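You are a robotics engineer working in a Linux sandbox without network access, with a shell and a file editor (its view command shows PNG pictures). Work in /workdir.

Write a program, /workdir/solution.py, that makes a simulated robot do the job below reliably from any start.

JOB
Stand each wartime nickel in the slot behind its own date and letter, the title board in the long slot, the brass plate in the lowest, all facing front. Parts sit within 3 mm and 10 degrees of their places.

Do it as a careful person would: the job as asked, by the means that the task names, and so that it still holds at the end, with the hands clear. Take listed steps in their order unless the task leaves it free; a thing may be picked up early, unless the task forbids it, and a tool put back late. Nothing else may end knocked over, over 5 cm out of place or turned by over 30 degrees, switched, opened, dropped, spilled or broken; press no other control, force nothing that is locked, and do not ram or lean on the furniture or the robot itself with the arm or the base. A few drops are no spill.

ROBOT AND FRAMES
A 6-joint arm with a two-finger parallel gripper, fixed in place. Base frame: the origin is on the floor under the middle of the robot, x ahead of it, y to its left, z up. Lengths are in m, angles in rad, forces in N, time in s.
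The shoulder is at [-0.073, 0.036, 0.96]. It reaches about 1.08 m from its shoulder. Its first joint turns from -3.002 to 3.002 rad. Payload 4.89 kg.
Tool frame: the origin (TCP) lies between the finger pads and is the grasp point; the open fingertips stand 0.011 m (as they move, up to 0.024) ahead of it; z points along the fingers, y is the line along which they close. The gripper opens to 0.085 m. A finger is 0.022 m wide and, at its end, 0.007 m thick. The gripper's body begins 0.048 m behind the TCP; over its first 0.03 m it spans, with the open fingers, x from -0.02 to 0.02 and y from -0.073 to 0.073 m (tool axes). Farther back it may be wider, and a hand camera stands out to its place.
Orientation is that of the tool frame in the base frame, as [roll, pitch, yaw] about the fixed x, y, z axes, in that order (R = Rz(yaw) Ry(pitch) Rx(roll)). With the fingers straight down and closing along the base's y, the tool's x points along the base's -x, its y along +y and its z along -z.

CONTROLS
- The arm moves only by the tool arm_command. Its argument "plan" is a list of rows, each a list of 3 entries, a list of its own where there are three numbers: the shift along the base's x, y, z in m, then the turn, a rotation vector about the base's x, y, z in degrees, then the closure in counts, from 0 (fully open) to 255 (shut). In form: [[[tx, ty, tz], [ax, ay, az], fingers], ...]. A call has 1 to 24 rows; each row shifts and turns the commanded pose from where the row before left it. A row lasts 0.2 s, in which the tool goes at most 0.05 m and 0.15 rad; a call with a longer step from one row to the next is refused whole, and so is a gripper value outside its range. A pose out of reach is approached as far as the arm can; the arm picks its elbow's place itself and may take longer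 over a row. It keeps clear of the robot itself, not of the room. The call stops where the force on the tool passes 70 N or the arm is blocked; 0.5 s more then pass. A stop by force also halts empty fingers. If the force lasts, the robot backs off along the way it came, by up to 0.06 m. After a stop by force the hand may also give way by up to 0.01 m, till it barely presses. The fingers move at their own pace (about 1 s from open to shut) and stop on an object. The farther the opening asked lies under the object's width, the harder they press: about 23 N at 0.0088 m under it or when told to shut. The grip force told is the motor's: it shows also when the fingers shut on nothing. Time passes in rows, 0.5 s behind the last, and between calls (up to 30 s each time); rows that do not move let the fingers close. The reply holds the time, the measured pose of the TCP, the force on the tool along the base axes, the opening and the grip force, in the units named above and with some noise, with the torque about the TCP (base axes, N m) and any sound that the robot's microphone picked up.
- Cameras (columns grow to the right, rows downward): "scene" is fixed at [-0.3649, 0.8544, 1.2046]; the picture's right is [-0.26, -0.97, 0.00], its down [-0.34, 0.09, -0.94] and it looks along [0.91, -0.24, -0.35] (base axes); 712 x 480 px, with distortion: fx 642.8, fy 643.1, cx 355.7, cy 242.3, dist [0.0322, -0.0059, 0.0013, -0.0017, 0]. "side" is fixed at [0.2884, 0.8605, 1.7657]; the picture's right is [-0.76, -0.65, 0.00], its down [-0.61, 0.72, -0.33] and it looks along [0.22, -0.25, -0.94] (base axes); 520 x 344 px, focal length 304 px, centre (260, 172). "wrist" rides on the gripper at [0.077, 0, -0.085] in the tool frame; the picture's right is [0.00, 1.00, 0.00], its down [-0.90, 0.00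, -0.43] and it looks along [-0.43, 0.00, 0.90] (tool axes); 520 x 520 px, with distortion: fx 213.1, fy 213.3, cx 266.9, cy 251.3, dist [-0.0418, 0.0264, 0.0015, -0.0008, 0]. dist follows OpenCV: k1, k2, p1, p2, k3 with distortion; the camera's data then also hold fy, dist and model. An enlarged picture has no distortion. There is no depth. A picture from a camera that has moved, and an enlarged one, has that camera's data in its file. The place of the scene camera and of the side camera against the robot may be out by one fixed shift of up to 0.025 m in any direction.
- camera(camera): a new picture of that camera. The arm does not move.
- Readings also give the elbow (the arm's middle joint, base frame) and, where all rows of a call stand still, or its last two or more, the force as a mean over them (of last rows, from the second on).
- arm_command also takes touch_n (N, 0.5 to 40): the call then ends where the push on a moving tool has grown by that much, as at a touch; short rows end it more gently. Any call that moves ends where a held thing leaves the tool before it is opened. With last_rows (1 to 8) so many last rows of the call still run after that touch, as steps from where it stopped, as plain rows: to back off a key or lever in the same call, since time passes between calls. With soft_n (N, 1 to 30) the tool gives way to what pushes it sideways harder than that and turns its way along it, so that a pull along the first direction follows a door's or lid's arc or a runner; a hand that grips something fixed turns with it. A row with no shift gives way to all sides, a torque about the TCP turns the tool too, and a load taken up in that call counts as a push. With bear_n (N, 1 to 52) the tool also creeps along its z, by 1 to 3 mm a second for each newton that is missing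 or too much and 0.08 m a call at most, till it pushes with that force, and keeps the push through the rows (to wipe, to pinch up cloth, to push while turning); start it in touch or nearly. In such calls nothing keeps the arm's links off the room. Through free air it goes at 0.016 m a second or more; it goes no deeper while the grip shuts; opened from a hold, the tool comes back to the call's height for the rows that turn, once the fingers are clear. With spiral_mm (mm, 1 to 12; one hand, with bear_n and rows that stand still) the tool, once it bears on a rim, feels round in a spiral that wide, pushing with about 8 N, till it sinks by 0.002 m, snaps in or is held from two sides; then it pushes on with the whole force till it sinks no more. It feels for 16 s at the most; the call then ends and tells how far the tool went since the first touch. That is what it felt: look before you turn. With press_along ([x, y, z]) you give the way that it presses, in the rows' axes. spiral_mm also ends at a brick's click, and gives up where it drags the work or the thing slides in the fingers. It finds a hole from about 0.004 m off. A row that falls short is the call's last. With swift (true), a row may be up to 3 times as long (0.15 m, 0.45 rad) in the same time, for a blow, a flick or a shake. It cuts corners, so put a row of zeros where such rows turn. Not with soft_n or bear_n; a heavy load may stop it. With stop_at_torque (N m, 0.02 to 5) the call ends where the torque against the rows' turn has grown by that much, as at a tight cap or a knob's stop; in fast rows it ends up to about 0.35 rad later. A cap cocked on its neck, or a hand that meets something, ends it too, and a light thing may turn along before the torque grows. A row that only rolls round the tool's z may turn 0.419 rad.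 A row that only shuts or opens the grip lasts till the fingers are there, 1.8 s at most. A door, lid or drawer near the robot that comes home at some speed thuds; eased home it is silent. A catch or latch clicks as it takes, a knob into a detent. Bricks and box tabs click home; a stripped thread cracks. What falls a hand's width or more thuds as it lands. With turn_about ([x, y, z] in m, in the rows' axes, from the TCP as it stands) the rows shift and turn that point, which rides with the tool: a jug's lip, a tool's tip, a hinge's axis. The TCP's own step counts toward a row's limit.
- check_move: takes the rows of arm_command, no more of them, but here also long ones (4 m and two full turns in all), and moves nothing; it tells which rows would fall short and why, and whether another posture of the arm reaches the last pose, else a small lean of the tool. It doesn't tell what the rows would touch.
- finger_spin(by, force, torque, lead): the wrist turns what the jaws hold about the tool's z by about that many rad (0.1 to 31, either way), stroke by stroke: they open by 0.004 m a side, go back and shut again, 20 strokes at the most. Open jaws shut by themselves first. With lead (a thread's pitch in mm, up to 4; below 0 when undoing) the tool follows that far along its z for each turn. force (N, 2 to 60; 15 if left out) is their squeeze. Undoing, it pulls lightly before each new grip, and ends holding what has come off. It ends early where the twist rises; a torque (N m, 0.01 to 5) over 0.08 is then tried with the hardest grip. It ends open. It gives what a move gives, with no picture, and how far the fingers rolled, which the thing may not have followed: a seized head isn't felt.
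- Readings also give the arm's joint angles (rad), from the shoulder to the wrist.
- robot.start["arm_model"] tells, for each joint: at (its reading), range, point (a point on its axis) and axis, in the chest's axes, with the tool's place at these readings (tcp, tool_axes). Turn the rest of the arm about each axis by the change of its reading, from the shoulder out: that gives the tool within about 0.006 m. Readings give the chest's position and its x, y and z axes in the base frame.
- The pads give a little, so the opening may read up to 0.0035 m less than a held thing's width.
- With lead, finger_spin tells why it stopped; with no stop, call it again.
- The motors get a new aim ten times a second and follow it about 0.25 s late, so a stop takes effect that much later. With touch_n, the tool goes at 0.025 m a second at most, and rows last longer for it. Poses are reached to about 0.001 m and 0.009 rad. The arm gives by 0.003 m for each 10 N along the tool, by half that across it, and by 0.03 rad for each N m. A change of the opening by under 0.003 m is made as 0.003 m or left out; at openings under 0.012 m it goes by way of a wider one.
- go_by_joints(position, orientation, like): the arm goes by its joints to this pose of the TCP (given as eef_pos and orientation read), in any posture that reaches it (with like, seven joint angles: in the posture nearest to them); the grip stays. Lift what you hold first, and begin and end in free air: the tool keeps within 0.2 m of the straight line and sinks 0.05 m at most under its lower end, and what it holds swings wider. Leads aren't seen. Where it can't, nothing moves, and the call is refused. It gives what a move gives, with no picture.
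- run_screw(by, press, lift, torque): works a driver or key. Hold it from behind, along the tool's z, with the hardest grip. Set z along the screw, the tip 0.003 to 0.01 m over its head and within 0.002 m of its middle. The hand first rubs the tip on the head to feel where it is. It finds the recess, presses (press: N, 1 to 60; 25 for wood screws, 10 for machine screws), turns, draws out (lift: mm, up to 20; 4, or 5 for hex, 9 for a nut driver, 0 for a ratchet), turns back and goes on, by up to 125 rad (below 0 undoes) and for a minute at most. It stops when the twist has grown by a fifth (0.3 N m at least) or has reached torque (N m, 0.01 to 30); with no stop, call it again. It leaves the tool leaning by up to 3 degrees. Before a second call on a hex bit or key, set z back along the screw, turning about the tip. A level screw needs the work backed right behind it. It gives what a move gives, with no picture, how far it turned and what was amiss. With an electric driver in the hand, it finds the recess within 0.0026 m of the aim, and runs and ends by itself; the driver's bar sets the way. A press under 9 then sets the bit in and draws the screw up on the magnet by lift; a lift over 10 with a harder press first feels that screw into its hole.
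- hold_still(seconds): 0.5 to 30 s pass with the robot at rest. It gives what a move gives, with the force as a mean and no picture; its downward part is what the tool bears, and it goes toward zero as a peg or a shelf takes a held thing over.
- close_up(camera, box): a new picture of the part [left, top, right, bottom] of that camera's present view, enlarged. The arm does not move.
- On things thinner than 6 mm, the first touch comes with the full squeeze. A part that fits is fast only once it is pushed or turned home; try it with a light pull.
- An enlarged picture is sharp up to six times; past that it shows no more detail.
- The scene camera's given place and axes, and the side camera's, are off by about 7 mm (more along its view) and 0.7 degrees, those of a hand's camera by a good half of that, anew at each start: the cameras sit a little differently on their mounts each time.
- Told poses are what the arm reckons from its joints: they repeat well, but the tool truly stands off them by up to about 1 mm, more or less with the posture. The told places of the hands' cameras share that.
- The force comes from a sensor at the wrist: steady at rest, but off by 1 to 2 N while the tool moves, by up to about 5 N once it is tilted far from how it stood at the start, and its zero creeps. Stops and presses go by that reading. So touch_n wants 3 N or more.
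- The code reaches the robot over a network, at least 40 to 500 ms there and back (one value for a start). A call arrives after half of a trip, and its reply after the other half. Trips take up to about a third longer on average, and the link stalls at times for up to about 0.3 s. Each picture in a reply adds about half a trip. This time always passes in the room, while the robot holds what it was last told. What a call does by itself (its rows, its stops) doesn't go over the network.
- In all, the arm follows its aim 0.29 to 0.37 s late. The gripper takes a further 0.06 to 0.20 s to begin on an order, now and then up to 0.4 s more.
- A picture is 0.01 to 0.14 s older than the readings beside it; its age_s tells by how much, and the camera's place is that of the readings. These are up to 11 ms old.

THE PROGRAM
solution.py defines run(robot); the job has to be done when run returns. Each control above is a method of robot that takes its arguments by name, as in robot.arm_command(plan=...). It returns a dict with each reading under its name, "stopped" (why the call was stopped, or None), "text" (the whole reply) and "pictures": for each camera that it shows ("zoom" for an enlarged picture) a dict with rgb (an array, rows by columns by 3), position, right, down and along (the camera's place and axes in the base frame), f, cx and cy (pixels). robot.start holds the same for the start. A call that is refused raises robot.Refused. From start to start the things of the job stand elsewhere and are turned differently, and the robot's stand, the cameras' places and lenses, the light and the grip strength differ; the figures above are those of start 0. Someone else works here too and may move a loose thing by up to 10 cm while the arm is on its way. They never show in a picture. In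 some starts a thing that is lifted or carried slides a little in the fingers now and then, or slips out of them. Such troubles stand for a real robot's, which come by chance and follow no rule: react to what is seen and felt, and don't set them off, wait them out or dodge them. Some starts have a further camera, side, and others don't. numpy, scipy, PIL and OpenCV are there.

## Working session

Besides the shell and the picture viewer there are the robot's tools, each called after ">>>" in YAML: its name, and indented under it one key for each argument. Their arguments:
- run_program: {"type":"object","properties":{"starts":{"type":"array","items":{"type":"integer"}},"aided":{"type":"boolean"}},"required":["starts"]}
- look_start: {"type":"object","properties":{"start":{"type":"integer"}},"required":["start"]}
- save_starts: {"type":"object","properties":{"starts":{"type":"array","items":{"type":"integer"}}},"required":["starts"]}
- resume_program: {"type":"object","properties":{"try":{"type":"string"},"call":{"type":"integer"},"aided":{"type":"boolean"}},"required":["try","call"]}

Start 0 reads:
time: 0.0
eef_pos: [0.072, 0.5553, 1.1198]
orientation: [3.141, 0.0, -3.141]
force: [0.0, 0.0, 0.0]
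moment: [0.0, 0.0, 0.0]
grip_width: 0.0853
finger_force: 0.0
joint angles: [1.304, 0.112, 0.0, 1.511, 1.623, 1.569, 1.306]
elbow: [0.066, 0.0479, 1.382]
chest position: [0.0001, 0.0001, 0.9599]
chest axes: [[1.0, 0.0, 0.0], [0.0, 1.0, 0.0], [0.0, 0.0, 1.0]]
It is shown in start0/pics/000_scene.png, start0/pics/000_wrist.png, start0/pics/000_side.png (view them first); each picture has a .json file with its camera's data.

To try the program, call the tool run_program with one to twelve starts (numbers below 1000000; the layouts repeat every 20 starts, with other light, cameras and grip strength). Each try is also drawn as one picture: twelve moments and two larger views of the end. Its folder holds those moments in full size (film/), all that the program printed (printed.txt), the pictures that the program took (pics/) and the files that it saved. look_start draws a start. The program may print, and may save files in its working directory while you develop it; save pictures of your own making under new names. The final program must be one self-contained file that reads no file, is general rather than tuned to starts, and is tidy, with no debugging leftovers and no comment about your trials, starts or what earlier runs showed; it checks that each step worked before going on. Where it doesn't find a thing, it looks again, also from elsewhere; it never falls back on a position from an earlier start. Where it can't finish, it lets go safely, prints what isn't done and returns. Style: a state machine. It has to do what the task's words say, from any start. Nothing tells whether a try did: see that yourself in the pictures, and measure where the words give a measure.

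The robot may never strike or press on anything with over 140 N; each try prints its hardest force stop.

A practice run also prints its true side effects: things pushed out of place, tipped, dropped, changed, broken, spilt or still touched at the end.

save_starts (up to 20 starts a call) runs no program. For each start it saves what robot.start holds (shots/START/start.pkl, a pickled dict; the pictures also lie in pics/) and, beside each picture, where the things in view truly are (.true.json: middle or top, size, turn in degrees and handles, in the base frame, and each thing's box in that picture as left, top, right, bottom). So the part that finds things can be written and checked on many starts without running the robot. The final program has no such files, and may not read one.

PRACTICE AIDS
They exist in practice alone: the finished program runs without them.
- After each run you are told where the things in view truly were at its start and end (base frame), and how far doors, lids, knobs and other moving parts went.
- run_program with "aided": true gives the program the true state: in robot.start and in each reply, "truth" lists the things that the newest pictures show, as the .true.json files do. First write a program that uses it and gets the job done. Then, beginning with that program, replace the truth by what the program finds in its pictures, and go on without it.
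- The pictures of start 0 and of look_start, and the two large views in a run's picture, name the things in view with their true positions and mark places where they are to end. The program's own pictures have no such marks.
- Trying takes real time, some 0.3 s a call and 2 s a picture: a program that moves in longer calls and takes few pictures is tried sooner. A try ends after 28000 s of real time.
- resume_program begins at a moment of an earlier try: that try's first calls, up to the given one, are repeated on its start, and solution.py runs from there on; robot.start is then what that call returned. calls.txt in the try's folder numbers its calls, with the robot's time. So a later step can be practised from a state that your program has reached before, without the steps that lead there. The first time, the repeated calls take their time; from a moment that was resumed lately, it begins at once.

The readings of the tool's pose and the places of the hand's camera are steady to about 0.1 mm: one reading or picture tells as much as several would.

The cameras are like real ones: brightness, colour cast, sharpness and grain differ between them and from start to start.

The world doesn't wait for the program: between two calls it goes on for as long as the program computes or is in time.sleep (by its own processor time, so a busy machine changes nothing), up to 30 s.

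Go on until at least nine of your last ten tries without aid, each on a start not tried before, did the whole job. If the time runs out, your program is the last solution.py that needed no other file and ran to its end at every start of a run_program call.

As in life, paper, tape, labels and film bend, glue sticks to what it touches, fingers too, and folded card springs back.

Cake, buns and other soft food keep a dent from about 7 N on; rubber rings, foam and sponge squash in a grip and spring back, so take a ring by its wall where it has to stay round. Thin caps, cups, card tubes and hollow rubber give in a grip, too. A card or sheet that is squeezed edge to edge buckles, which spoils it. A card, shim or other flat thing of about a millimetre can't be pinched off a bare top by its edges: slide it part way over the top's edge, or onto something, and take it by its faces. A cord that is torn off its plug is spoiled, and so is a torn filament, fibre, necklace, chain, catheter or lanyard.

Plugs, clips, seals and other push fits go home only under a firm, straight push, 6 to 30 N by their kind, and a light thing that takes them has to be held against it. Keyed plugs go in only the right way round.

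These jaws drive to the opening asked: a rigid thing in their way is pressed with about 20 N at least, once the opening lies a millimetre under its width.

```bash
cd /workdir; ls -laR . | head -50; cat start0/pics/*.json; nproc; free -g; python3 -V; pip list 2>/dev/null
```

```text
.:
total 16
drwxr-xr-x  4 agent agent 4096 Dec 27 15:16 .
drwxr-xr-x 22 root  root  4096 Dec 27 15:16 ..
drwxr-xr-x  2 agent agent 4096 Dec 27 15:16 pics
drwxr-xr-x  3 agent agent 4096 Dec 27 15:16 start0

./pics:
total 8
drwxr-xr-x 2 agent agent 4096 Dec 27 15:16 .
drwxr-xr-x 4 agent agent 4096 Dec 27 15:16 ..

./start0:
total 12
drwxr-xr-x 3 agent agent 4096 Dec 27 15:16 .
drwxr-xr-x 4 agent agent 4096 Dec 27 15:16 ..
drwxr-xr-x 2 agent agent 4096 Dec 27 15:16 pics

./start0/pics:
total 1220
drwxr-xr-x 2 agent agent   4096 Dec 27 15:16 .
drwxr-xr-x 3 agent agent   4096 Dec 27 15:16 ..
-rw-r--r-- 1 agent agent    278 Jan  1  1970 000_scene.json
-rw-r--r-- 1 agent agent 512551 Jan  1  1970 000_scene.png
-rw-r--r-- 1 agent agent    198 Jan  1  1970 000_side.json
-rw-r--r-- 1 agent agent 336934 Jan  1  1970 000_side.png
-rw-r--r-- 1 agent agent    274 Jan  1  1970 000_wrist.json
-rw-r--r-- 1 agent agent 369512 Jan  1  1970 000_wrist.png
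{"position": [-0.3649, 0.8544, 1.2046], "right": [-0.259, -0.9659, 0.0], "down": [-0.3369, 0.0903, -0.9372], "along": [0.9052, -0.2428, -0.3488], "f": 642.8, "cx": 355.7, "cy": 242.3, "fy": 643.1, "dist": [0.0322, -0.0059, 0.0013, -0.0017, 0], "model": "radial", "age_s": 0.105}{"position": [0.2884, 0.8605, 1.7657], "right": [-0.7632, -0.6462, 0.0], "down": [-0.6093, 0.7196, -0.3329], "along": [0.2151, -0.2541, -0.9429], "f": 304.4, "cx": 260.0, "cy": 172.0, "age_s": 0.11}{"position": [-0.005, 0.5562, 1.2052], "right": [0.0007, 1.0, 0.0011], "down": [0.9036, -0.0011, 0.4281], "along": [0.4281, 0.0006, -0.9036], "f": 213.1, "cx": 266.9, "cy": 251.3, "fy": 213.3, "dist": [-0.0418, 0.0264, 0.0015, -0.0008, 0], "model": "radial", "age_s": 0.101}2
               total        used        free      shared  buff/cache   available
Mem:               3           0           3           0           0           3
Swap:              0           0           0
Python 3.13.15
```

View /workdir/start0/pics/000_scene.png

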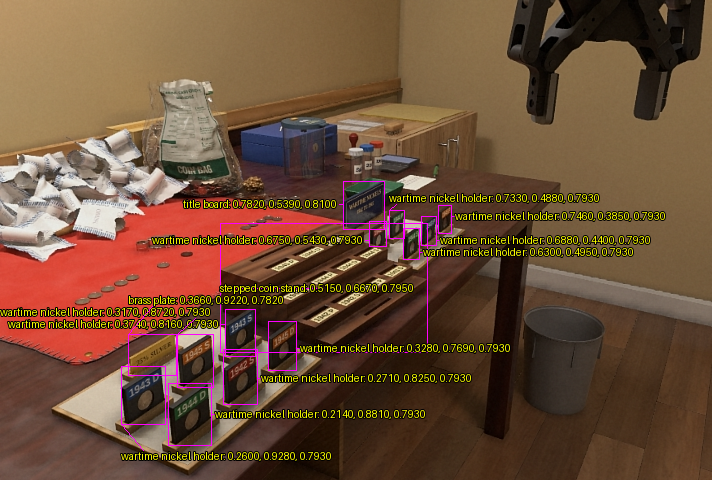

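View /workdir/start0/pics/000_wrist.png

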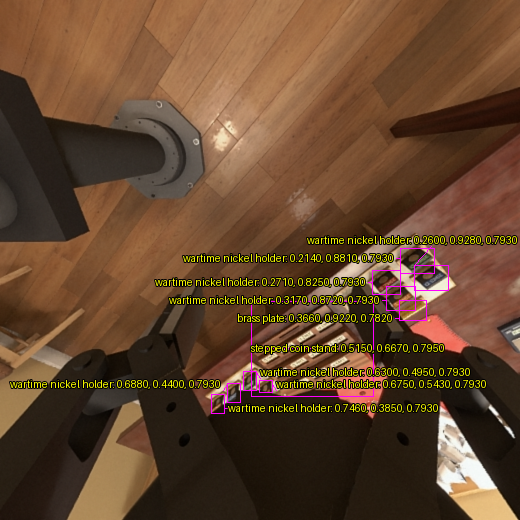

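View /workdir/start0/pics/000_side.png

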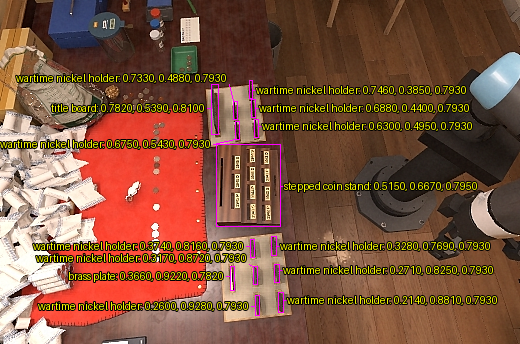

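>>> save_starts:
  starts: [0,1,2,3,4,5,6,7,8,9,10,11,12,13,14,15,16,17,18,19]

```text
shots/0: start.pkl, pics/000_scene.true.json, pics/000_wrist.true.json, pics/000_side.true.json
shots/1: start.pkl, pics/000_scene.true.json, pics/000_wrist.true.json, pics/000_side.true.json
shots/2: start.pkl, pics/000_scene.true.json, pics/000_wrist.true.json, pics/000_side.true.json
shots/3: start.pkl, pics/000_scene.true.json, pics/000_wrist.true.json, pics/000_side.true.json
shots/4: start.pkl, pics/000_scene.true.json, pics/000_wrist.true.json, pics/000_side.true.json
shots/5: start.pkl, pics/000_scene.true.json, pics/000_wrist.true.json, pics/000_side.true.json
shots/6: start.pkl, pics/000_scene.true.json, pics/000_wrist.true.json, pics/000_side.true.json
shots/7: start.pkl, pics/000_scene.true.json, pics/000_wrist.true.json, pics/000_side.true.json
shots/8: start.pkl, pics/000_scene.true.json, pics/000_wrist.true.json, pics/000_side.true.json
shots/9: start.pkl, pics/000_scene.true.json, pics/000_wrist.true.json, pics/000_side.true.json
shots/10: start.pkl, pics/000_scene.true.json, pics/000_wrist.true.json, pics/000_side.true.json
shots/11: start.pkl, pics/000_scene.true.json, pics/000_wrist.true.json, pics/000_side.true.json
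shots/12: start.pkl, pics/000_scene.true.json, pics/000_wrist.true.json, pics/000_side.true.json
shots/13: start.pkl, pics/000_scene.true.json, pics/000_wrist.true.json, pics/000_side.true.json
shots/14: start.pkl, pics/000_scene.true.json, pics/000_wrist.true.json, pics/000_side.true.json
shots/15: start.pkl, pics/000_scene.true.json, pics/000_wrist.true.json, pics/000_side.true.json
shots/16: start.pkl, pics/000_scene.true.json, pics/000_wrist.true.json, pics/000_side.true.json
shots/17: start.pkl, pics/000_scene.true.json, pics/000_wrist.true.json, pics/000_side.true.json
shots/18: start.pkl, pics/000_scene.true.json, pics/000_wrist.true.json, pics/000_side.true.json
shots/19: start.pkl, pics/000_scene.true.json, pics/000_wrist.true.json, pics/000_side.true.json
```

>>> look_start:
  start: 1

```text
time: 0.0
eef_pos: [0.1088, 0.4475, 1.0329]
orientation: [3.141, 0.0, 3.141]
force: [0.0, 0.0, 0.0]
moment: [0.0, 0.0, 0.0]
grip_width: 0.0852
finger_force: 0.1
joint angles: [1.159, -0.112, 0.0, 1.96, 1.848, 1.571, 1.159]
elbow: [0.0349, -0.0411, 1.3818]
chest position: [-0.0001, 0.0001, 0.9599]
chest axes: [[1.0, 0.0, 0.0], [0.0, 1.0, 0.0], [0.0, 0.0, 1.0]]
pictures: runs/002_start1/pics/000_scene.png, runs/002_start1/pics/000_wrist.png, runs/002_start1/pics/000_side.png
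```

```bash
cd /workdir; ls shots/*/pics | head -40; cat shots/0/pics/000_scene.true.json; echo; python3 -c "
import pickle
d=pickle.load(open('shots/0/start.pkl','rb'))
for k,v in d.items():
    if k=='pictures':
        for c,p in v.items(): print(c,{a:(b.shape if hasattr(b,'shape') else b) for a,b in p.items()})
    else: print(k,':',v)
"; python3 -c "import cv2,scipy,numpy,PIL;print(cv2.__version__,scipy.__version__,numpy.__version__,PIL.__version__)"; python3 -c "import torch"; python3 -c "import matplotlib"; fc-list | head; which gcc g++
```

```text
shots/0/pics:
000_scene.json
000_scene.png
000_scene.true.json
000_side.json
000_side.png
000_side.true.json
000_wrist.json
000_wrist.png
000_wrist.true.json

shots/1/pics:
000_scene.json
000_scene.png
000_scene.true.json
000_side.json
000_side.png
000_side.true.json
000_wrist.json
000_wrist.png
000_wrist.true.json

shots/10/pics:
000_scene.json
000_scene.png
000_scene.true.json
000_side.json
000_side.png
000_side.true.json
000_wrist.json
000_wrist.png
000_wrist.true.json

shots/11/pics:
000_scene.json
000_scene.png
000_scene.true.json
000_side.json
000_side.png
000_side.true.json
{"time_s": 0.0, "things": [{"name": "stepped coin stand", "centre": [0.515, 0.667, 0.795], "size": [0.26, 0.2, 0.07], "yaw": -49.0, "tilt": 0, "foot_top_z": [0.76, 0.83], "box": [220, 223, 427, 352]}, {"name": "wartime nickel holder", "centre": [0.675, 0.543, 0.793], "size": [0.05, 0.006, 0.05], "yaw": -43.0, "tilt": 0, "foot_top_z": [0.768, 0.818], "box": [369, 221, 386, 246]}, {"name": "wartime nickel holder", "centre": [0.271, 0.825, 0.793], "size": [0.05, 0.006, 0.05], "yaw": -44.0, "tilt": 0, "foot_top_z": [0.768, 0.818], "box": [223, 349, 257, 404]}, {"name": "wartime nickel holder", "centre": [0.688, 0.44, 0.793], "size": [0.05, 0.006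, 0.05], "yaw": -43.0, "tilt": 0, "foot_top_z": [0.768, 0.818], "box": [421, 216, 436, 245]}, {"name": "wartime nickel holder", "centre": [0.26, 0.928, 0.793], "size": [0.05, 0.006, 0.05], "yaw": -44.0, "tilt": 0, "foot_top_z": [0.768, 0.818], "box": [121, 366, 165, 424]}, {"name": "wartime nickel holder", "centre": [0.374, 0.816, 0.793], "size": [0.05, 0.006, 0.05], "yaw": -44.0, "tilt": 0, "foot_top_z": [0.768, 0.818], "box": [225, 309, 255, 356]}, {"name": "wartime nickel holder", "centre": [0.733, 0.488, 0.793], "size": [0.05, 0.006, 0.05], "yaw": -43.0, "tilt": 0, "foot_top_z": [0.768, 0.818], "box": [389, 210, 404, 238]}, {"name": "wartime nickel holder", "centre": [0.214, 0.881, 0.793], "size": [0.05, 0.006, 0.05], "yaw": -44.0, "tilt": 0, "foot_top_z": [0.768, 0.818], "box": [168, 383, 211, 445]}, {"name": "wartime nickel holder", "centre": [0.63, 0.495, 0.793], "size": [0.05, 0.006, 0.05], "yaw": -43.0, "tilt": 0, "foot_top_z": [0.768, 0.818], "box": [403, 228, 419, 259]}, {"name": "wartime nickel holder", "centre": [0.746, 0.385, 0.793], "size": [0.05, 0.006, 0.05], "yaw": -43.0, "tilt": 0, "foot_top_z": [0.768, 0.818], "box": [438, 205, 451, 233]}, {"name": "wartime nickel holder", "centre": [0.328, 0.769, 0.793], "size": [0.05, 0.006, 0.05], "yaw": -44.0, "tilt": 0, "foot_top_z": [0.768, 0.818], "box": [268, 321, 296, 370]}, {"name": "wartime nickel holder", "centre": [0.317, 0.872, 0.793], "size": [0.05, 0.006, 0.05], "yaw": -44.0, "tilt": 0, "foot_top_z": [0.768, 0.818], "box": [177, 334, 213, 387]}, {"name": "title board", "centre": [0.782, 0.539, 0.81], "size": [0.16, 0.006, 0.085], "yaw": -43.0, "tilt": 0, "foot_top_z": [0.768, 0.853], "box": [343, 181, 384, 229]}, {"name": "brass plate", "centre": [0.366, 0.922, 0.782], "size": [0.07, 0.004, 0.028], "yaw":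 -44.0, "tilt": 0, "foot_top_z": [0.768, 0.796], "box": [128, 334, 176, 375]}]}
stopped : None
text : time: 0.0
eef_pos: [0.072, 0.5553, 1.1198]
orientation: [3.141, 0.0, -3.141]
force: [0.0, 0.0, 0.0]
moment: [0.0, 0.0, 0.0]
grip_width: 0.0853
finger_force: 0.0
joint angles: [1.304, 0.112, 0.0, 1.511, 1.623, 1.569, 1.306]
elbow: [0.066, 0.0479, 1.382]
chest position: [0.0001, 0.0001, 0.9599]
chest axes: [[1.0, 0.0, 0.0], [0.0, 1.0, 0.0], [0.0, 0.0, 1.0]]
time : 0.0
eef_pos : [0.072, 0.5553, 1.1198]
orientation : [3.141, 0.0, -3.141]
force : [0.0, 0.0, 0.0]
moment : [0.0, 0.0, 0.0]
grip_width : 0.0853
finger_force : 0.0
joint angles : [1.304, 0.112, 0.0, 1.511, 1.623, 1.569, 1.306]
elbow : [0.066, 0.0479, 1.382]
chest position : [0.0001, 0.0001, 0.9599]
chest axes : [[1.0, 0.0, 0.0], [0.0, 1.0, 0.0], [0.0, 0.0, 1.0]]
scene {'position': (3,), 'right': (3,), 'down': (3,), 'along': (3,), 'f': 642.8, 'cx': 355.7, 'cy': 242.3, 'fy': 643.1, 'dist': (5,), 'model': 'radial', 'age_s': 0.105, 'rgb': (480, 712, 3)}
wrist {'position': (3,), 'right': (3,), 'down': (3,), 'along': (3,), 'f': 213.1, 'cx': 266.9, 'cy': 251.3, 'fy': 213.3, 'dist': (5,), 'model': 'radial', 'age_s': 0.101, 'rgb': (520, 520, 3)}
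side {'position': (3,), 'right': (3,), 'down': (3,), 'along': (3,), 'f': 304.4, 'cx': 260.0, 'cy': 172.0, 'age_s': 0.11, 'rgb': (344, 520, 3)}
arm_model : {'at': [1.30446, 0.11205, 0.0, 1.51076, 1.62316, 1.56975, 1.30463], 'range': [[-2.96706, 2.96706], [-1.65806, 1.95477], [0.0, 0.0], [0.03491, 2.86234], [-1.15192, 4.76475], [-2.96706, 2.96706], [-3.05433, 3.05433]], 'point': [[0.06, 0.0, 0.0], [-0.0731, 0.0363, 0.0], [-0.0731, 0.0363, 0.0], [0.0657, 0.0477, 0.4223], [0.1688, 0.4253, 0.402], [0.0462, 0.4588, 0.402], [0.0725, 0.5553, 0.3021]], 'axis': [[0.0, 0.0, 1.0], [-0.9648, 0.2631, 0.0], [0.0, 0.0, 0.0], [-0.9648, 0.2631, 0.0], [0.9648, -0.2631, 0.0], [-0.2631, -0.9648, -0.0005], [-0.0008, 0.0008, -1.0]], 'slides': [False, False, False, False, False, False, False], 'tcp': [0.0723, 0.5554, 0.16], 'tool_axes': [[-1.0, 0.0002, 0.0008], [0.0002, 1.0, 0.0008], [-0.0008, 0.0008, -1.0]]}
4.12.0 1.16.1 2.3.5 12.3.0Traceback (most recent call last):
  File "<string>", line 1, in <module>
    import torch
ModuleNotFoundError: No module named 'torch'
Traceback (most recent call last):
  File "<string>", line 1, in <module>
    import matplotlib
ModuleNotFoundError: No module named 'matplotlib'
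bash: fc-list: command not found
which: no gcc in (/usr/local/sbin:/usr/local/bin:/usr/sbin:/usr/bin:/sbin:/bin)
which: no g++ in (/usr/local/sbin:/usr/local/bin:/usr/sbin:/usr/bin:/sbin:/bin)
```

View /workdir/runs/002_start1/pics/000_scene.png

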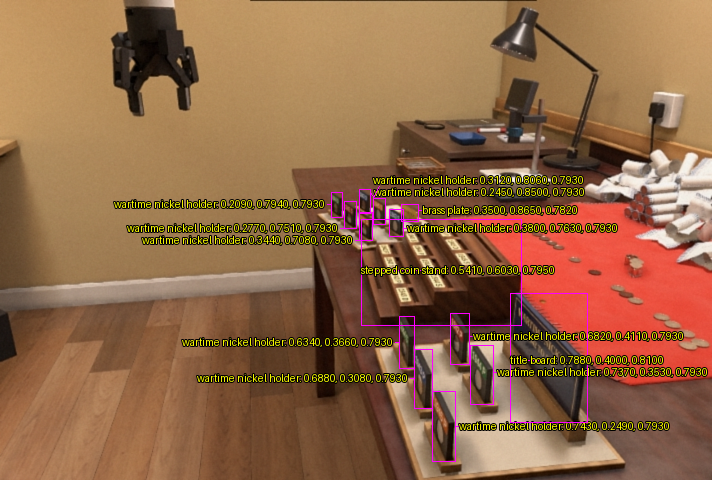

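```bash
cd /workdir; cat > ov.py <<'E'
import pickle, json, numpy as np, cv2, os
for name in ['scene','side','wrist']:
    ims=[]
    for s in range(20):
        d=pickle.load(open(f'shots/{s}/start.pkl','rb'))
        p=d['pictures'].get(name)
        im=np.zeros((300,440,3),np.uint8) if p is None else cv2.resize(p['rgb'],(440,300),interpolation=cv2.INTER_AREA)
        im=im.copy(); cv2.putText(im,str(s),(5,25),0,0.9,(0,255,0),2)
        ims.append(im)
    M=np.vstack([np.hstack(ims[i*4:i*4+4]) for i in range(5)])
    cv2.imwrite(f'ov_{name}.png',M[...,::-1])
for s in range(20):
    d=pickle.load(open(f'shots/{s}/start.pkl','rb'))
    th={}
    for c in d['pictures']:
        for t in json.load(open(f'shots/{s}/pics/000_{c}.true.json'))['things']:
            th[(t['name'],tuple(t['centre']))]=t
    st=[t for t in th.values() if 'stand' in t['name']][0]
    print(s,list(d['pictures']),d['eef_pos'],d['orientation'],'sh',d['arm_model']['point'][0],d['chest position'],'stand',st['centre'],st['yaw'],st['size'],len(th))
    a=np.radians(st['yaw']);R=np.array([[np.cos(a),-np.sin(a)],[np.sin(a),np.cos(a)]])
    L=[]
    for t in th.values():
        if t is st: continue
        q=R.T@(np.array(t['centre'][:2])-st['centre'][:2])
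        L.append((t['name'][0],int(q[0]*1000),int(q[1]*1000),int(t['yaw']-st['yaw'])))
    print('   ',sorted(L))
    print('   ',{c:(p['f'],p['rgb'].shape[:2],np.round(p['position'],2).tolist()) for c,p in d['pictures'].items()})
E
python3 ov.py
```

```text
0 ['scene', 'wrist', 'side'] [0.072, 0.5553, 1.1198] [3.141, 0.0, -3.141] sh [0.06, 0.0, 0.0] [0.0001, 0.0001, 0.9599] stand [0.515, 0.667, 0.795] -49.0 [0.26, 0.2, 0.07] 14
    [('b', -290, 54, 5), ('t', 271, 117, 6), ('w', -364, -21, 5), ('w', -358, -86, 5), ('w', -284, -14, 5), ('w', -279, -80, 5), ('w', -204, -8, 5), ('w', -199, -74, 5), ('w', 198, 39, 6), ('w', 205, -26, 6), ('w', 278, 47, 6), ('w', 284, -18, 6), ('w', 364, -10, 6)]
    {'scene': (642.8, (480, 712), [-0.36, 0.85, 1.2]), 'wrist': (213.1, (520, 520), [-0.0, 0.56, 1.21]), 'side': (304.4, (344, 520), [0.29, 0.86, 1.77])}
1 ['scene', 'wrist', 'side'] [0.1088, 0.4475, 1.0329] [3.141, 0.0, 3.141] sh [0.06, 0.0, 0.0] [-0.0001, 0.0001, 0.9599] stand [0.541, 0.603, 0.795] -50.0 [0.26, 0.2, 0.07] 14
    [('b', -323, 22, 17), ('t', 314, 58, 3), ('w', -379, -67, 17), ('w', -359, -131, 17), ('w', -302, -44, 17), ('w', -283, -107, 17), ('w', -226, -20, 17), ('w', -207, -83, 17), ('w', 237, -15, 3), ('w', 241, -81, 3), ('w', 317, -10, 3), ('w', 320, -77, 3), ('w', 401, -72, 3)]
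    {'scene': (581.0, (480, 712), [0.95, -0.18, 1.17]), 'wrist': (213.1, (520, 520), [0.03, 0.45, 1.12]), 'side': (439.0, (344, 520), [0.38, 0.27, 1.8])}
2 ['scene', 'wrist', 'side'] [0.3386, 0.5136, 1.039] [3.141, -0.002, -3.141] sh [0.06, 0.0, 0.0] [0.0001, 0.0001, 0.9602] stand [0.535, 0.632, 0.795] -42.0 [0.26, 0.2, 0.07] 15
    [('b', -285, 110, 3), ('f', -281, 42, 3), ('t', 324, 77, 5), ('w', -362, 36, 3), ('w', -359, -28, 3), ('w', -282, 40, 3), ('w', -279, -25, 3), ('w', -202, 43, 3), ('w', -199, -22, 3), ('w', 250, 1, 5), ('w', 256, -65, 5), ('w', 330, 8, 5), ('w', 336, -57, 5), ('w', 415, -50, 5)]
    {'scene': (617.3, (480, 712), [0.84, -0.21, 1.21]), 'wrist': (213.1, (520, 520), [0.26, 0.51, 1.12]), 'side': (450.3, (344, 520), [0.35, 0.45, 1.81])}
3 ['scene', 'wrist', 'side'] [0.5094, -0.1276, 1.0842] [-3.141, 0.0, -3.14] sh [0.06, 0.0, 0.0] [-0.0001, -0.0, 0.9598] stand [0.678, 0.639, 0.796] -147.0 [0.26, 0.2, 0.07] 14
    [('b', 97, -345, 99), ('t', -48, 267, 100), ('w', 20, 279, 100), ('w', 33, 200, 100), ('w', 71, 369, 100), ('w', 85, 291, 100), ('w', 99, 212, 100), ('w', 153, -255, 99), ('w', 166, -335, 99), ('w', 179, -414, 99), ('w', 218, -245, 99), ('w', 231, -324, 99), ('w', 244, -404, 99)]
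    {'scene': (557.5, (480, 712), [1.03, -0.35, 1.23]), 'wrist': (213.1, (520, 520), [0.43, -0.13, 1.17]), 'side': (472.6, (344, 520), [0.69, 0.7, 1.95])}
4 ['scene', 'wrist', 'side'] [0.6127, -0.074, 1.055] [-3.141, 0.0, -3.141] sh [0.06, 0.0, 0.0] [-0.0, -0.0, 0.96] stand [0.487, 0.62, 0.795] -52.0 [0.26, 0.2, 0.07] 14
    [('b', -317, 65, 1), ('t', 292, 117, 10), ('w', -396, -5, 1), ('w', -395, -72, 1), ('w', -316, -3, 1), ('w', -315, -70, 1), ('w', -236, -2, 1), ('w', -235, -68, 1), ('w', 226, 34, 10), ('w', 237, -30, 10), ('w', 304, 48, 10), ('w', 316, -16, 10), ('w', 395, -2, 10)]
    {'scene': (630.4, (480, 712), [-0.19, 1.22, 1.12]), 'wrist': (213.1, (520, 520), [0.54, -0.07, 1.14]), 'side': (340.4, (344, 520), [0.48, 0.85, 1.87])}
5 ['scene', 'wrist', 'side'] [0.1116, 0.567, 1.0966] [-3.142, 0.0, -3.14] sh [0.06, 0.0, 0.0] [0.0001, 0.0001, 0.96] stand [0.441, 0.602, 0.795] -46.0 [0.26, 0.2, 0.07] 15
    [('b', -276, 86, 2), ('f', -274, 17, 2), ('t', 347, 83, -10), ('w', -354, 14, 2), ('w', -352, -52, 2), ('w', -274, 16, 2), ('w', -272, -49, 2), ('w', -194, 18, 2), ('w', -192, -47, 2), ('w', 245, -38, -10), ('w', 256, 27, -10), ('w', 324, -51, -10), ('w', 335, 13, -10), ('w', 403, -64, -10)]
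    {'scene': (626.8, (480, 712), [-0.26, 1.09, 1.12]), 'wrist': (213.1, (520, 520), [0.03, 0.57, 1.18]), 'side': (396.3, (344, 520), [0.62, 0.53, 1.81])}
6 ['scene', 'wrist', 'side'] [0.2363, 0.4596, 1.0586] [-3.14, -0.003, -3.141] sh [0.06, 0.0, 0.0] [-0.0002, 0.0, 0.9598] stand [0.635, 0.682, 0.796] -155.0 [0.26, 0.2, 0.07] 14
    [('b', 151, -292, 108), ('t', -92, 319, 99), ('w', -23, 329, 99), ('w', -12, 250, 99), ('w', 28, 419, 99), ('w', 41, 340, 99), ('w', 53, 260, 99), ('w', 193, -195, 108), ('w', 217, -271, 108), ('w', 243, -347, 108), ('w', 256, -174, 108), ('w', 281, -251, 108), ('w', 305, -326, 108)]
    {'scene': (618.4, (480, 712), [-0.3, 0.89, 1.16]), 'wrist': (213.1, (520, 520), [0.16, 0.46, 1.14]), 'side': (303.6, (344, 520), [0.38, 0.72, 1.84])}
7 ['scene', 'wrist', 'side'] [0.1567, 0.4653, 1.0583] [-3.14, 0.0, -3.141] sh [0.06, 0.0, 0.0] [0.0001, 0.0, 0.9599] stand [0.478, 0.596, 0.795] -42.0 [0.26, 0.2, 0.07] 14
    [('b', -300, 83, -4), ('t', 302, 27, 1), ('w', -389, -47, -4), ('w', -384, 18, -4), ('w', -308, -53, -4), ('w', -305, 13, -4), ('w', -228, -58, -4), ('w', -224, 7, -4), ('w', 224, -44, 1), ('w', 225, -110, 1), ('w', 303, -42, 1), ('w', 305, -108, 1), ('w', 385, -106, 1)]
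    {'scene': (642.8, (480, 712), [0.54, -0.32, 1.2]), 'wrist': (213.1, (520, 520), [0.08, 0.46, 1.14]), 'side': (331.8, (344, 520), [0.47, 0.77, 1.8])}
8 ['scene', 'wrist', 'side'] [0.5106, 0.3251, 1.1226] [3.14, 0.002, -3.14] sh [0.06, 0.0, 0.0] [0.0003, 0.0, 0.96] stand [0.568, 0.57, 0.795] -41.0 [0.26, 0.2, 0.07] 15
    [('b', -277, 91, -15), ('s', 309, -30, -6), ('t', 316, 36, -6), ('w', -390, -20, -15), ('w', -373, 43, -15), ('w', -313, -40, -15), ('w', -296, 23, -15), ('w', -235, -61, -15), ('w', -218, 3, -15), ('w', 222, -89, -6), ('w', 228, -23, -6), ('w', 301, -98, -6), ('w', 308, -32, -6), ('w', 380, -106, -6)]
    {'scene': (642.8, (480, 712), [1.18, -0.43, 1.35]), 'wrist': (213.1, (520, 520), [0.43, 0.32, 1.21]), 'side': (333.0, (344, 520), [0.56, 0.72, 1.79])}
9 ['scene', 'wrist', 'side'] [0.529, 0.1856, 1.1199] [-3.141, 0.0, -3.138] sh [0.06, 0.0, 0.0] [0.0001, -0.0, 0.96] stand [0.469, 0.517, 0.795] -44.0 [0.26, 0.2, 0.07] 15
    [('b', -328, 92, -11), ('s', 293, -8, -11), ('t', 307, 57, -11), ('w', -433, -24, -11), ('w', -420, 39, -11), ('w', -354, -40, -11), ('w', -341, 24, -11), ('w', -276, -55, -11), ('w', -263, 9, -11), ('w', 201, -60, -11), ('w', 215, 4, -11), ('w', 280, -75, -11), ('w', 293, -11, -11), ('w', 358, -91, -11)]
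    {'scene': (507.8, (480, 712), [-0.09, 1.15, 1.3]), 'wrist': (213.1, (520, 520), [0.45, 0.19, 1.2]), 'side': (333.1, (344, 520), [0.45, 0.63, 1.83])}
10 ['scene', 'wrist', 'side'] [0.5598, 0.1195, 1.0905] [-3.141, 0.0, -3.14] sh [0.06, 0.0, 0.0] [0.0001, -0.0002, 0.9598] stand [0.545, 0.618, 0.796] 117.0 [0.26, 0.2, 0.07] 15
    [('b', 314, 101, -157), ('s', -324, -9, -164), ('t', -306, -75, -164), ('w', -420, 33, -164), ('w', -343, 55, -164), ('w', -325, -8, -164), ('w', -265, 77, -164), ('w', -248, 13, -164), ('w', 188, 195, -157), ('w', 213, 134, -157), ('w', 261, 226, -157), ('w', 287, 165, -157), ('w', 335, 257, -157), ('w', 360, 196, -157)]
    {'scene': (597.8, (480, 712), [-0.44, 0.55, 1.15]), 'wrist': (213.1, (520, 520), [0.48, 0.12, 1.18]), 'side': (362.6, (344, 520), [0.64, 0.27, 1.81])}
11 ['scene', 'wrist', 'side'] [0.244, 0.4724, 1.0914] [-3.142, 0.0, -3.142] sh [0.06, 0.0, 0.0] [0.0002, -0.0001, 0.9599] stand [0.529, 0.64, 0.796] 61.0 [0.26, 0.2, 0.07] 14
    [('b', 126, 288, -104), ('t', -21, -285, -108), ('w', -175, -320, -108), ('w', -150, -243, -108), ('w', -126, -167, -108), ('w', -88, -263, -108), ('w', -64, -187, -108), ('w', -23, 242, -104), ('w', -4, 319, -104), ('w', 13, 397, -104), ('w', 40, 226, -104), ('w', 58, 304, -104), ('w', 77, 382, -104)]
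    {'scene': (580.4, (480, 712), [1.06, 0.0, 1.21]), 'wrist': (213.1, (520, 520), [0.17, 0.47, 1.18]), 'side': (450.8, (344, 520), [0.6, 0.6, 1.83])}
12 ['scene', 'wrist', 'side'] [0.6254, 0.005, 1.0697] [-3.142, 0.0, -3.14] sh [0.06, 0.0, 0.0] [-0.0, -0.0, 0.9597] stand [0.485, 0.644, 0.795] -51.0 [0.26, 0.2, 0.07] 14
    [('b', -293, 48, 9), ('t', 317, 98, 14), ('w', -361, -32, 9), ('w', -350, -98, 9), ('w', -281, -20, 9), ('w', -271, -85, 9), ('w', -203, -7, 9), ('w', -192, -72, 9), ('w', 256, 10, 14), ('w', 272, -53, 14), ('w', 333, 29, 14), ('w', 349, -35, 14), ('w', 427, -15, 14)]
    {'scene': (568.5, (480, 712), [-0.48, 0.55, 1.14]), 'wrist': (213.1, (520, 520), [0.55, 0.0, 1.15]), 'side': (273.9, (344, 520), [0.29, 0.75, 1.86])}
13 ['scene', 'wrist', 'side'] [0.2052, 0.4216, 1.1202] [-3.14, -0.002, 3.142] sh [0.06, 0.0, 0.0] [-0.0002, 0.0001, 0.96] stand [0.484, 0.515, 0.796] -151.0 [0.26, 0.2, 0.07] 14
    [('b', 26, -292, 109), ('t', -149, 314, 101), ('w', -80, 328, 101), ('w', -65, 249, 101), ('w', -31, 418, 101), ('w', -15, 340, 101), ('w', 0, 262, 101), ('w', 66, -194, 109), ('w', 92, -269, 109), ('w', 118, -344, 109), ('w', 128, -171, 109), ('w', 155, -248, 109), ('w', 180, -323, 109)]
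    {'scene': (535.8, (480, 712), [1.05, -0.1, 1.25]), 'wrist': (213.1, (520, 520), [0.13, 0.42, 1.21]), 'side': (334.1, (344, 520), [0.48, 0.76, 1.76])}
14 ['scene', 'wrist', 'side'] [0.5396, 0.1511, 1.0278] [3.14, -0.001, -3.141] sh [0.06, 0.0, 0.0] [-0.0, -0.0001, 0.9602] stand [0.553, 0.525, 0.795] -126.0 [0.26, 0.2, 0.07] 15
    [('b', -124, -291, 80), ('s', 65, 298, 81), ('t', -1, 309, 81), ('w', -68, -382, 80), ('w', -55, -303, 80), ('w', -42, -224, 80), ('w', -3, -393, 80), ('w', 9, -314, 80), ('w', 23, -234, 80), ('w', 56, 220, 81), ('w', 68, 298, 81), ('w', 121, 209, 81), ('w', 133, 288, 81), ('w', 145, 367, 81)]
    {'scene': (642.8, (480, 712), [0.61, -0.36, 1.2]), 'wrist': (213.1, (520, 520), [0.46, 0.15, 1.11]), 'side': (347.0, (344, 520), [0.6, 0.34, 1.81])}
15 ['scene', 'wrist', 'side'] [0.5539, -0.1882, 1.0945] [-3.14, 0.0, -3.14] sh [0.06, 0.0, 0.0] [0.0001, -0.0001, 0.9601] stand [0.55, 0.483, 0.795] -46.0 [0.26, 0.2, 0.07] 14
    [('b', -278, 82, -12), ('t', 310, 103, 3), ('w', -384, -33, -12), ('w', -371, 30, -12), ('w', -305, -49, -12), ('w', -293, 14, -12), ('w', -227, -66, -12), ('w', -214, -1, -12), ('w', 234, 29, 3), ('w', 237, -36, 3), ('w', 313, 33, 3), ('w', 316, -31, 3), ('w', 396, -28, 3)]
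    {'scene': (642.8, (480, 712), [0.81, -0.51, 1.26]), 'wrist': (213.1, (520, 520), [0.48, -0.19, 1.18]), 'side': (319.0, (344, 520), [0.17, 0.5, 1.87])}
16 ['scene', 'wrist', 'side'] [0.4553, 0.4356, 1.0679] [-3.142, 0.0, 3.142] sh [0.06, 0.0, 0.0] [0.0001, 0.0002, 0.9599] stand [0.521, 0.516, 0.795] -43.0 [0.26, 0.2, 0.07] 15
    [('b', -311, 89, -9), ('s', 306, 12, -4), ('t', 312, 80, -4), ('w', -411, -32, -9), ('w', -401, 33, -9), ('w', -332, -44, -9), ('w', -322, 20, -9), ('w', -253, -57, -9), ('w', -243, 7, -9), ('w', 221, -49, -4), ('w', 226, 16, -4), ('w', 301, -55, -4), ('w', 306, 10, -4), ('w', 381, -61, -4)]
    {'scene': (642.8, (480, 712), [0.6, -0.39, 1.11]), 'wrist': (213.1, (520, 520), [0.38, 0.44, 1.15]), 'side': (339.1, (344, 520), [0.66, 0.35, 1.8])}
17 ['scene', 'wrist', 'side'] [0.5539, 0.311, 1.0683] [-3.141, 0.002, 3.142] sh [0.06, 0.0, 0.0] [-0.0001, 0.0, 0.9599] stand [0.45, 0.668, 0.795] -47.0 [0.26, 0.2, 0.07] 15
    [('b', -317, 49, 1), ('s', 328, 36, 5), ('t', 322, 103, 5), ('w', -396, -23, 1), ('w', -395, -89, 1), ('w', -316, -21, 1), ('w', -315, -87, 1), ('w', -237, -19, 1), ('w', -235, -85, 1), ('w', 249, 27, 5), ('w', 255, -38, 5), ('w', 329, 34, 5), ('w', 335, -30, 5), ('w', 414, -23, 5)]
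    {'scene': (559.4, (480, 712), [-0.18, 1.23, 1.23]), 'wrist': (213.1, (520, 520), [0.48, 0.31, 1.15]), 'side': (468.3, (344, 520), [0.38, 0.52, 1.85])}
18 ['scene', 'wrist', 'side'] [0.5871, 0.0295, 1.1067] [3.142, 0.002, 3.142] sh [0.06, 0.0, 0.0] [0.0002, -0.0001, 0.9601] stand [0.578, 0.55, 0.795] -44.0 [0.26, 0.2, 0.07] 14
    [('b', -271, 89, -8), ('t', 302, 76, -5), ('w', -369, -34, -8), ('w', -360, 30, -8), ('w', -290, -45, -8), ('w', -280, 19, -8), ('w', -211, -56, -8), ('w', -202, 9, -8), ('w', 211, -51, -5), ('w', 217, 13, -5), ('w', 291, -58, -5), ('w', 297, 7, -5), ('w', 370, -65, -5)]
    {'scene': (617.1, (480, 712), [-0.19, 0.96, 1.19]), 'wrist': (213.1, (520, 520), [0.51, 0.03, 1.19]), 'side': (472.6, (344, 520), [0.45, 0.41, 1.84])}
19 ['scene', 'wrist', 'side'] [0.625, -0.0527, 1.0468] [3.142, 0.0, -3.14] sh [0.06, 0.0, 0.0] [-0.0, 0.0, 0.96] stand [0.542, 0.585, 0.795] -43.0 [0.26, 0.2, 0.07] 14
    [('b', -354, 71, 6), ('t', 292, 61, 3), ('w', -426, -6, 6), ('w', -419, -72, 6), ('w', -346, 2, 6), ('w', -339, -63, 6), ('w', -267, 10, 6), ('w', -260, -55, 6), ('w', 214, -11, 3), ('w', 218, -76, 3), ('w', 294, -8, 3), ('w', 297, -74, 3), ('w', 377, -70, 3)]
    {'scene': (529.0, (480, 712), [-0.1, 1.16, 1.32]), 'wrist': (213.1, (520, 520), [0.55, -0.05, 1.13]), 'side': (361.3, (344, 520), [0.56, 0.25, 1.9])}
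```

View /workdir/ov_scene.png

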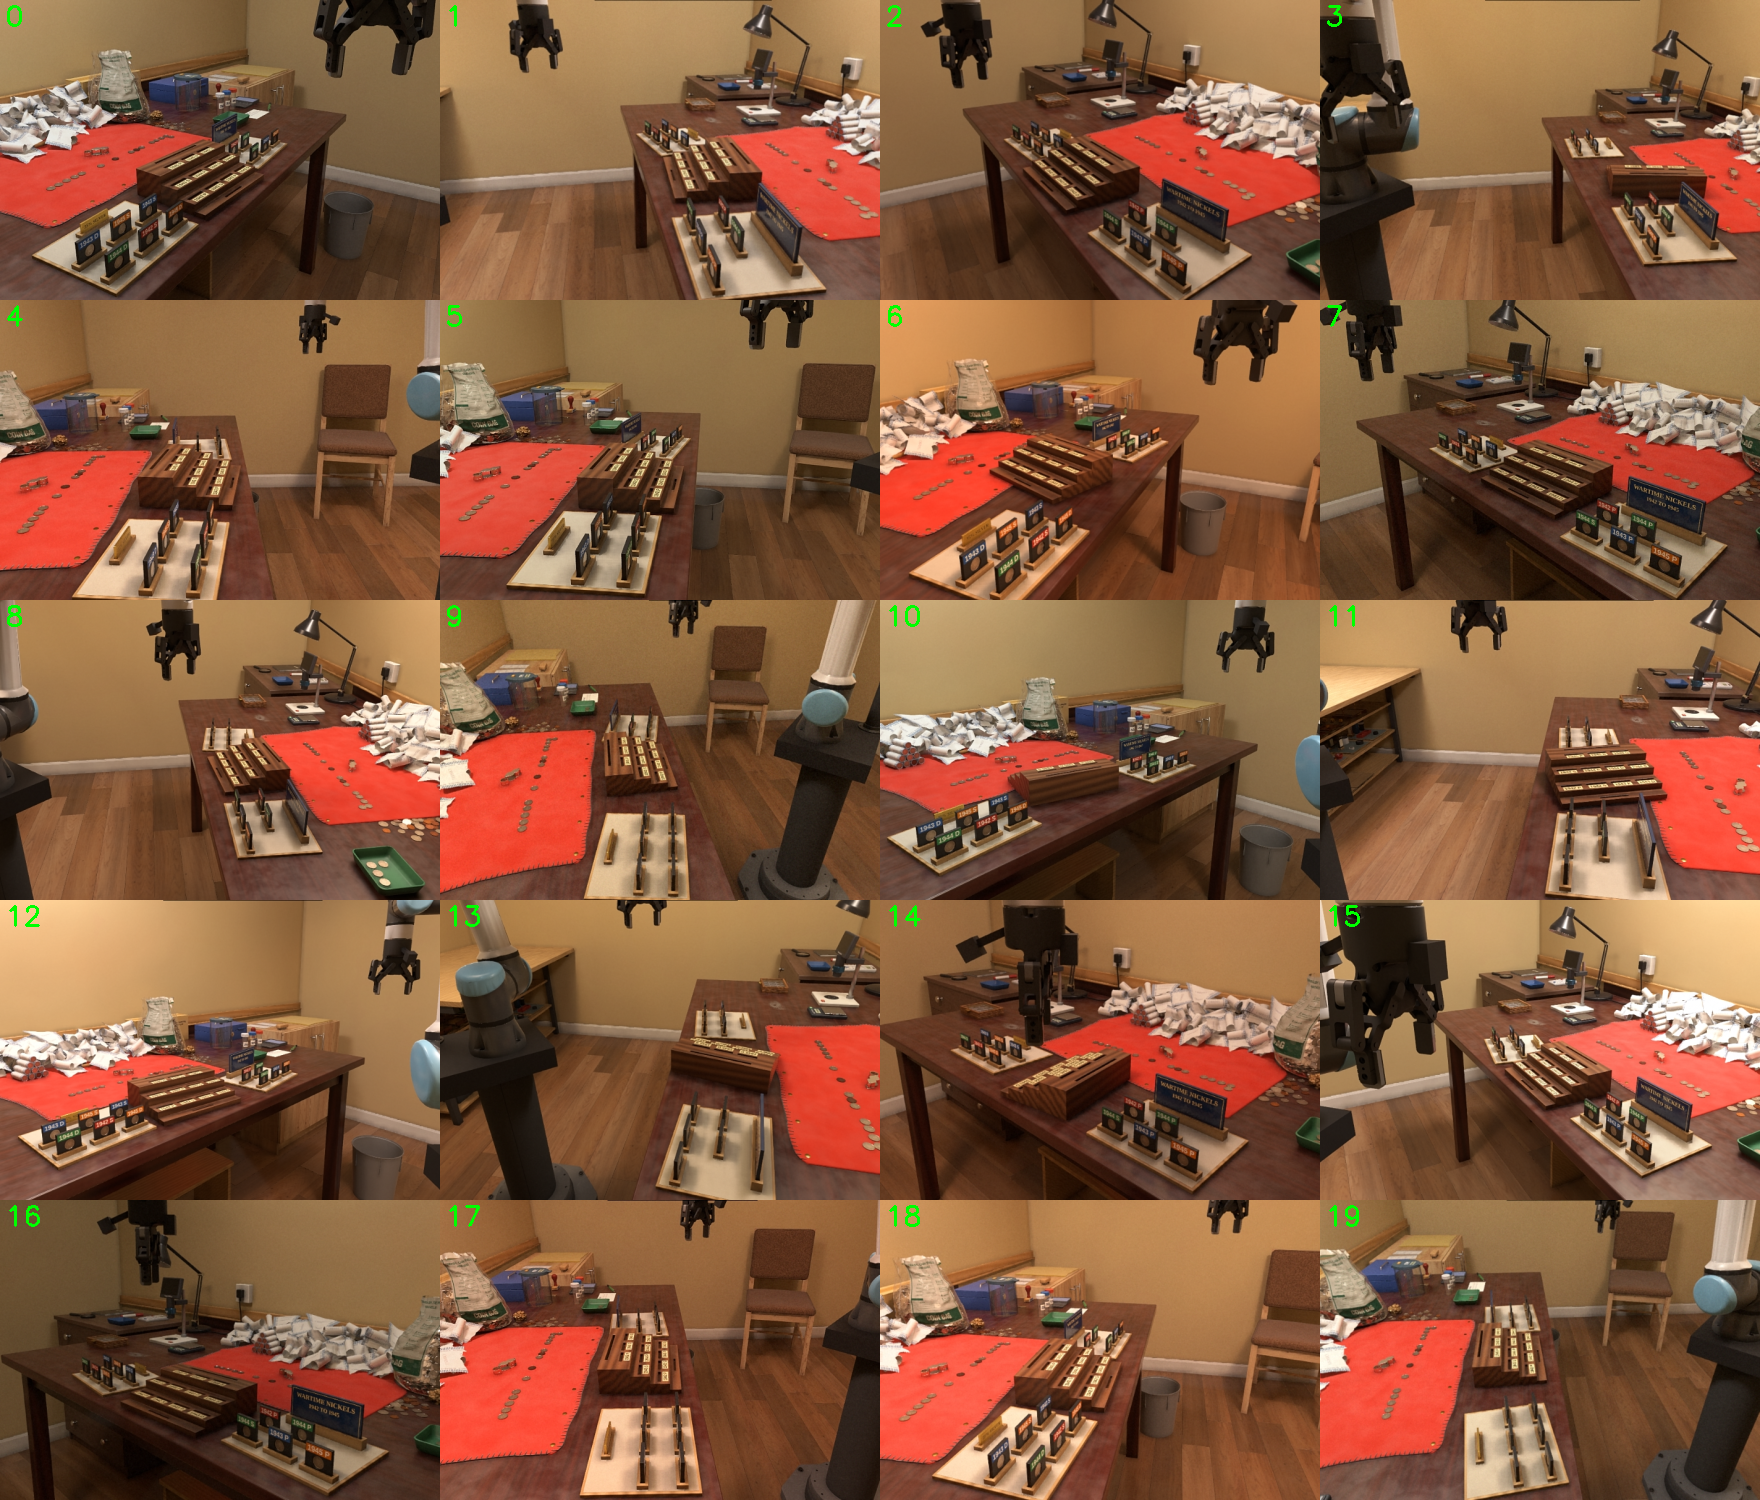

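```bash
cd /workdir; python3 - <<'E'
import json,glob
for s in range(20):
    th={}
    for f in glob.glob(f'shots/{s}/pics/*.true.json'):
        for t in json.load(open(f))['things']:
            if t['name'] not in ('wartime nickel holder','title board','brass plate','stepped coin stand'):
                print(s,f,t)
E
```

```text
2 shots/2/pics/000_wrist.true.json {'name': 'first nickel board', 'centre': [0.354, 0.852, 0.768], 'size': [0.24, 0.2, 0.017], 'yaw': -39.0, 'tilt': 0, 'foot_top_z': [0.76, 0.777], 'box': [372, 86, 543, 286]}
2 shots/2/pics/000_side.true.json {'name': 'first nickel board', 'centre': [0.354, 0.852, 0.768], 'size': [0.24, 0.2, 0.017], 'yaw': -39.0, 'tilt': 0, 'foot_top_z': [0.76, 0.777], 'box': [28, 168, 160, 295]}
2 shots/2/pics/000_scene.true.json {'name': 'first nickel board', 'centre': [0.354, 0.852, 0.768], 'size': [0.24, 0.2, 0.017], 'yaw': -39.0, 'tilt': 0, 'foot_top_z': [0.76, 0.777], 'box': [200, 205, 314, 260]}
5 shots/5/pics/000_wrist.true.json {'name': 'first nickel board', 'centre': [0.263, 0.812, 0.768], 'size': [0.24, 0.2, 0.017], 'yaw': -44.0, 'tilt': 0, 'foot_top_z': [0.76, 0.777], 'box': [306, 192, 444, 301]}
5 shots/5/pics/000_side.true.json {'name': 'first nickel board', 'centre': [0.263, 0.812, 0.768], 'size': [0.24, 0.2, 0.017], 'yaw': -44.0, 'tilt': 0, 'foot_top_z': [0.76, 0.777], 'box': [349, 125, 466, 229]}
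5 shots/5/pics/000_scene.true.json {'name': 'first nickel board', 'centre': [0.263, 0.812, 0.768], 'size': [0.24, 0.2, 0.017], 'yaw': -44.0, 'tilt': 0, 'foot_top_z': [0.76, 0.777], 'box': [107, 337, 359, 478]}
8 shots/8/pics/000_wrist.true.json {'name': 'second nickel board', 'centre': [0.781, 0.344, 0.774], 'size': [0.24, 0.2, 0.028], 'yaw': -47.0, 'tilt': 0, 'foot_top_z': [0.76, 0.788], 'box': [215, 242, 334, 339]}
8 shots/8/pics/000_side.true.json {'name': 'second nickel board', 'centre': [0.781, 0.344, 0.774], 'size': [0.24, 0.2, 0.028], 'yaw': -47.0, 'tilt': 0, 'foot_top_z': [0.76, 0.788], 'box': [129, 117, 226, 208]}
8 shots/8/pics/000_scene.true.json {'name': 'second nickel board', 'centre': [0.781, 0.344, 0.774], 'size': [0.24, 0.2, 0.028], 'yaw': -47.0, 'tilt': 0, 'foot_top_z': [0.76, 0.788], 'box': [362, 319, 523, 417]}
9 shots/9/pics/000_wrist.true.json {'name': 'second nickel board', 'centre': [0.674, 0.307, 0.774], 'size': [0.24, 0.2, 0.028], 'yaw': -55.0, 'tilt': 0, 'foot_top_z': [0.76, 0.788], 'box': [250, 190, 385, 310]}
9 shots/9/pics/000_side.true.json {'name': 'second nickel board', 'centre': [0.674, 0.307, 0.774], 'size': [0.24, 0.2, 0.028], 'yaw': -55.0, 'tilt': 0, 'foot_top_z': [0.76, 0.788], 'box': [133, 121, 227, 212]}
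9 shots/9/pics/000_scene.true.json {'name': 'second nickel board', 'centre': [0.674, 0.307, 0.774], 'size': [0.24, 0.2, 0.028], 'yaw': -55.0, 'tilt': 0, 'foot_top_z': [0.76, 0.788], 'box': [262, 182, 354, 229]}
10 shots/10/pics/000_wrist.true.json {'name': 'second nickel board', 'centre': [0.701, 0.333, 0.774], 'size': [0.24, 0.2, 0.028], 'yaw': -47.0, 'tilt': 0, 'foot_top_z': [0.76, 0.788], 'box': [292, 188, 434, 307]}
10 shots/10/pics/000_side.true.json {'name': 'second nickel board', 'centre': [0.701, 0.333, 0.774], 'size': [0.24, 0.2, 0.028], 'yaw': -47.0, 'tilt': 0, 'foot_top_z': [0.76, 0.788], 'box': [253, 220, 331, 314]}
10 shots/10/pics/000_scene.true.json {'name': 'second nickel board', 'centre': [0.701, 0.333, 0.774], 'size': [0.24, 0.2, 0.028], 'yaw': -47.0, 'tilt': 0, 'foot_top_z': [0.76, 0.788], 'box': [382, 241, 512, 296]}
14 shots/14/pics/000_wrist.true.json {'name': 'second nickel board', 'centre': [0.756, 0.296, 0.774], 'size': [0.24, 0.2, 0.028], 'yaw': -45.0, 'tilt': 0, 'foot_top_z': [0.76, 0.788], 'box': [264, 233, 416, 357]}
14 shots/14/pics/000_side.true.json {'name': 'second nickel board', 'centre': [0.756, 0.296, 0.774], 'size': [0.24, 0.2, 0.028], 'yaw': -45.0, 'tilt': 0, 'foot_top_z': [0.76, 0.788], 'box': [212, 204, 310, 310]}
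14 shots/14/pics/000_scene.true.json {'name': 'second nickel board', 'centre': [0.756, 0.296, 0.774], 'size': [0.24, 0.2, 0.028], 'yaw': -45.0, 'tilt': 0, 'foot_top_z': [0.76, 0.788], 'box': [334, 319, 597, 471]}
16 shots/16/pics/000_wrist.true.json {'name': 'second nickel board', 'centre': [0.754, 0.316, 0.774], 'size': [0.24, 0.2, 0.028], 'yaw': -47.0, 'tilt': 0, 'foot_top_z': [0.76, 0.788], 'box': [185, 267, 281, 364]}
16 shots/16/pics/000_side.true.json {'name': 'second nickel board', 'centre': [0.754, 0.316, 0.774], 'size': [0.24, 0.2, 0.028], 'yaw': -47.0, 'tilt': 0, 'foot_top_z': [0.76, 0.788], 'box': [195, 217, 300, 327]}
16 shots/16/pics/000_scene.true.json {'name': 'second nickel board', 'centre': [0.754, 0.316, 0.774], 'size': [0.24, 0.2, 0.028], 'yaw': -47.0, 'tilt': 0, 'foot_top_z': [0.76, 0.788], 'box': [357, 340, 630, 475]}
17 shots/17/pics/000_wrist.true.json {'name': 'second nickel board', 'centre': [0.701, 0.453, 0.774], 'size': [0.24, 0.2, 0.028], 'yaw': -42.0, 'tilt': 0, 'foot_top_z': [0.76, 0.788], 'box': [264, 191, 411, 324]}
17 shots/17/pics/000_side.true.json {'name': 'second nickel board', 'centre': [0.701, 0.453, 0.774], 'size': [0.24, 0.2, 0.028], 'yaw': -42.0, 'tilt': 0, 'foot_top_z': [0.76, 0.788], 'box': [328, 91, 438, 182]}
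17 shots/17/pics/000_scene.true.json {'name': 'second nickel board', 'centre': [0.701, 0.453, 0.774], 'size': [0.24, 0.2, 0.028], 'yaw': -42.0, 'tilt': 0, 'foot_top_z': [0.76, 0.788], 'box': [274, 177, 370, 221]}
```

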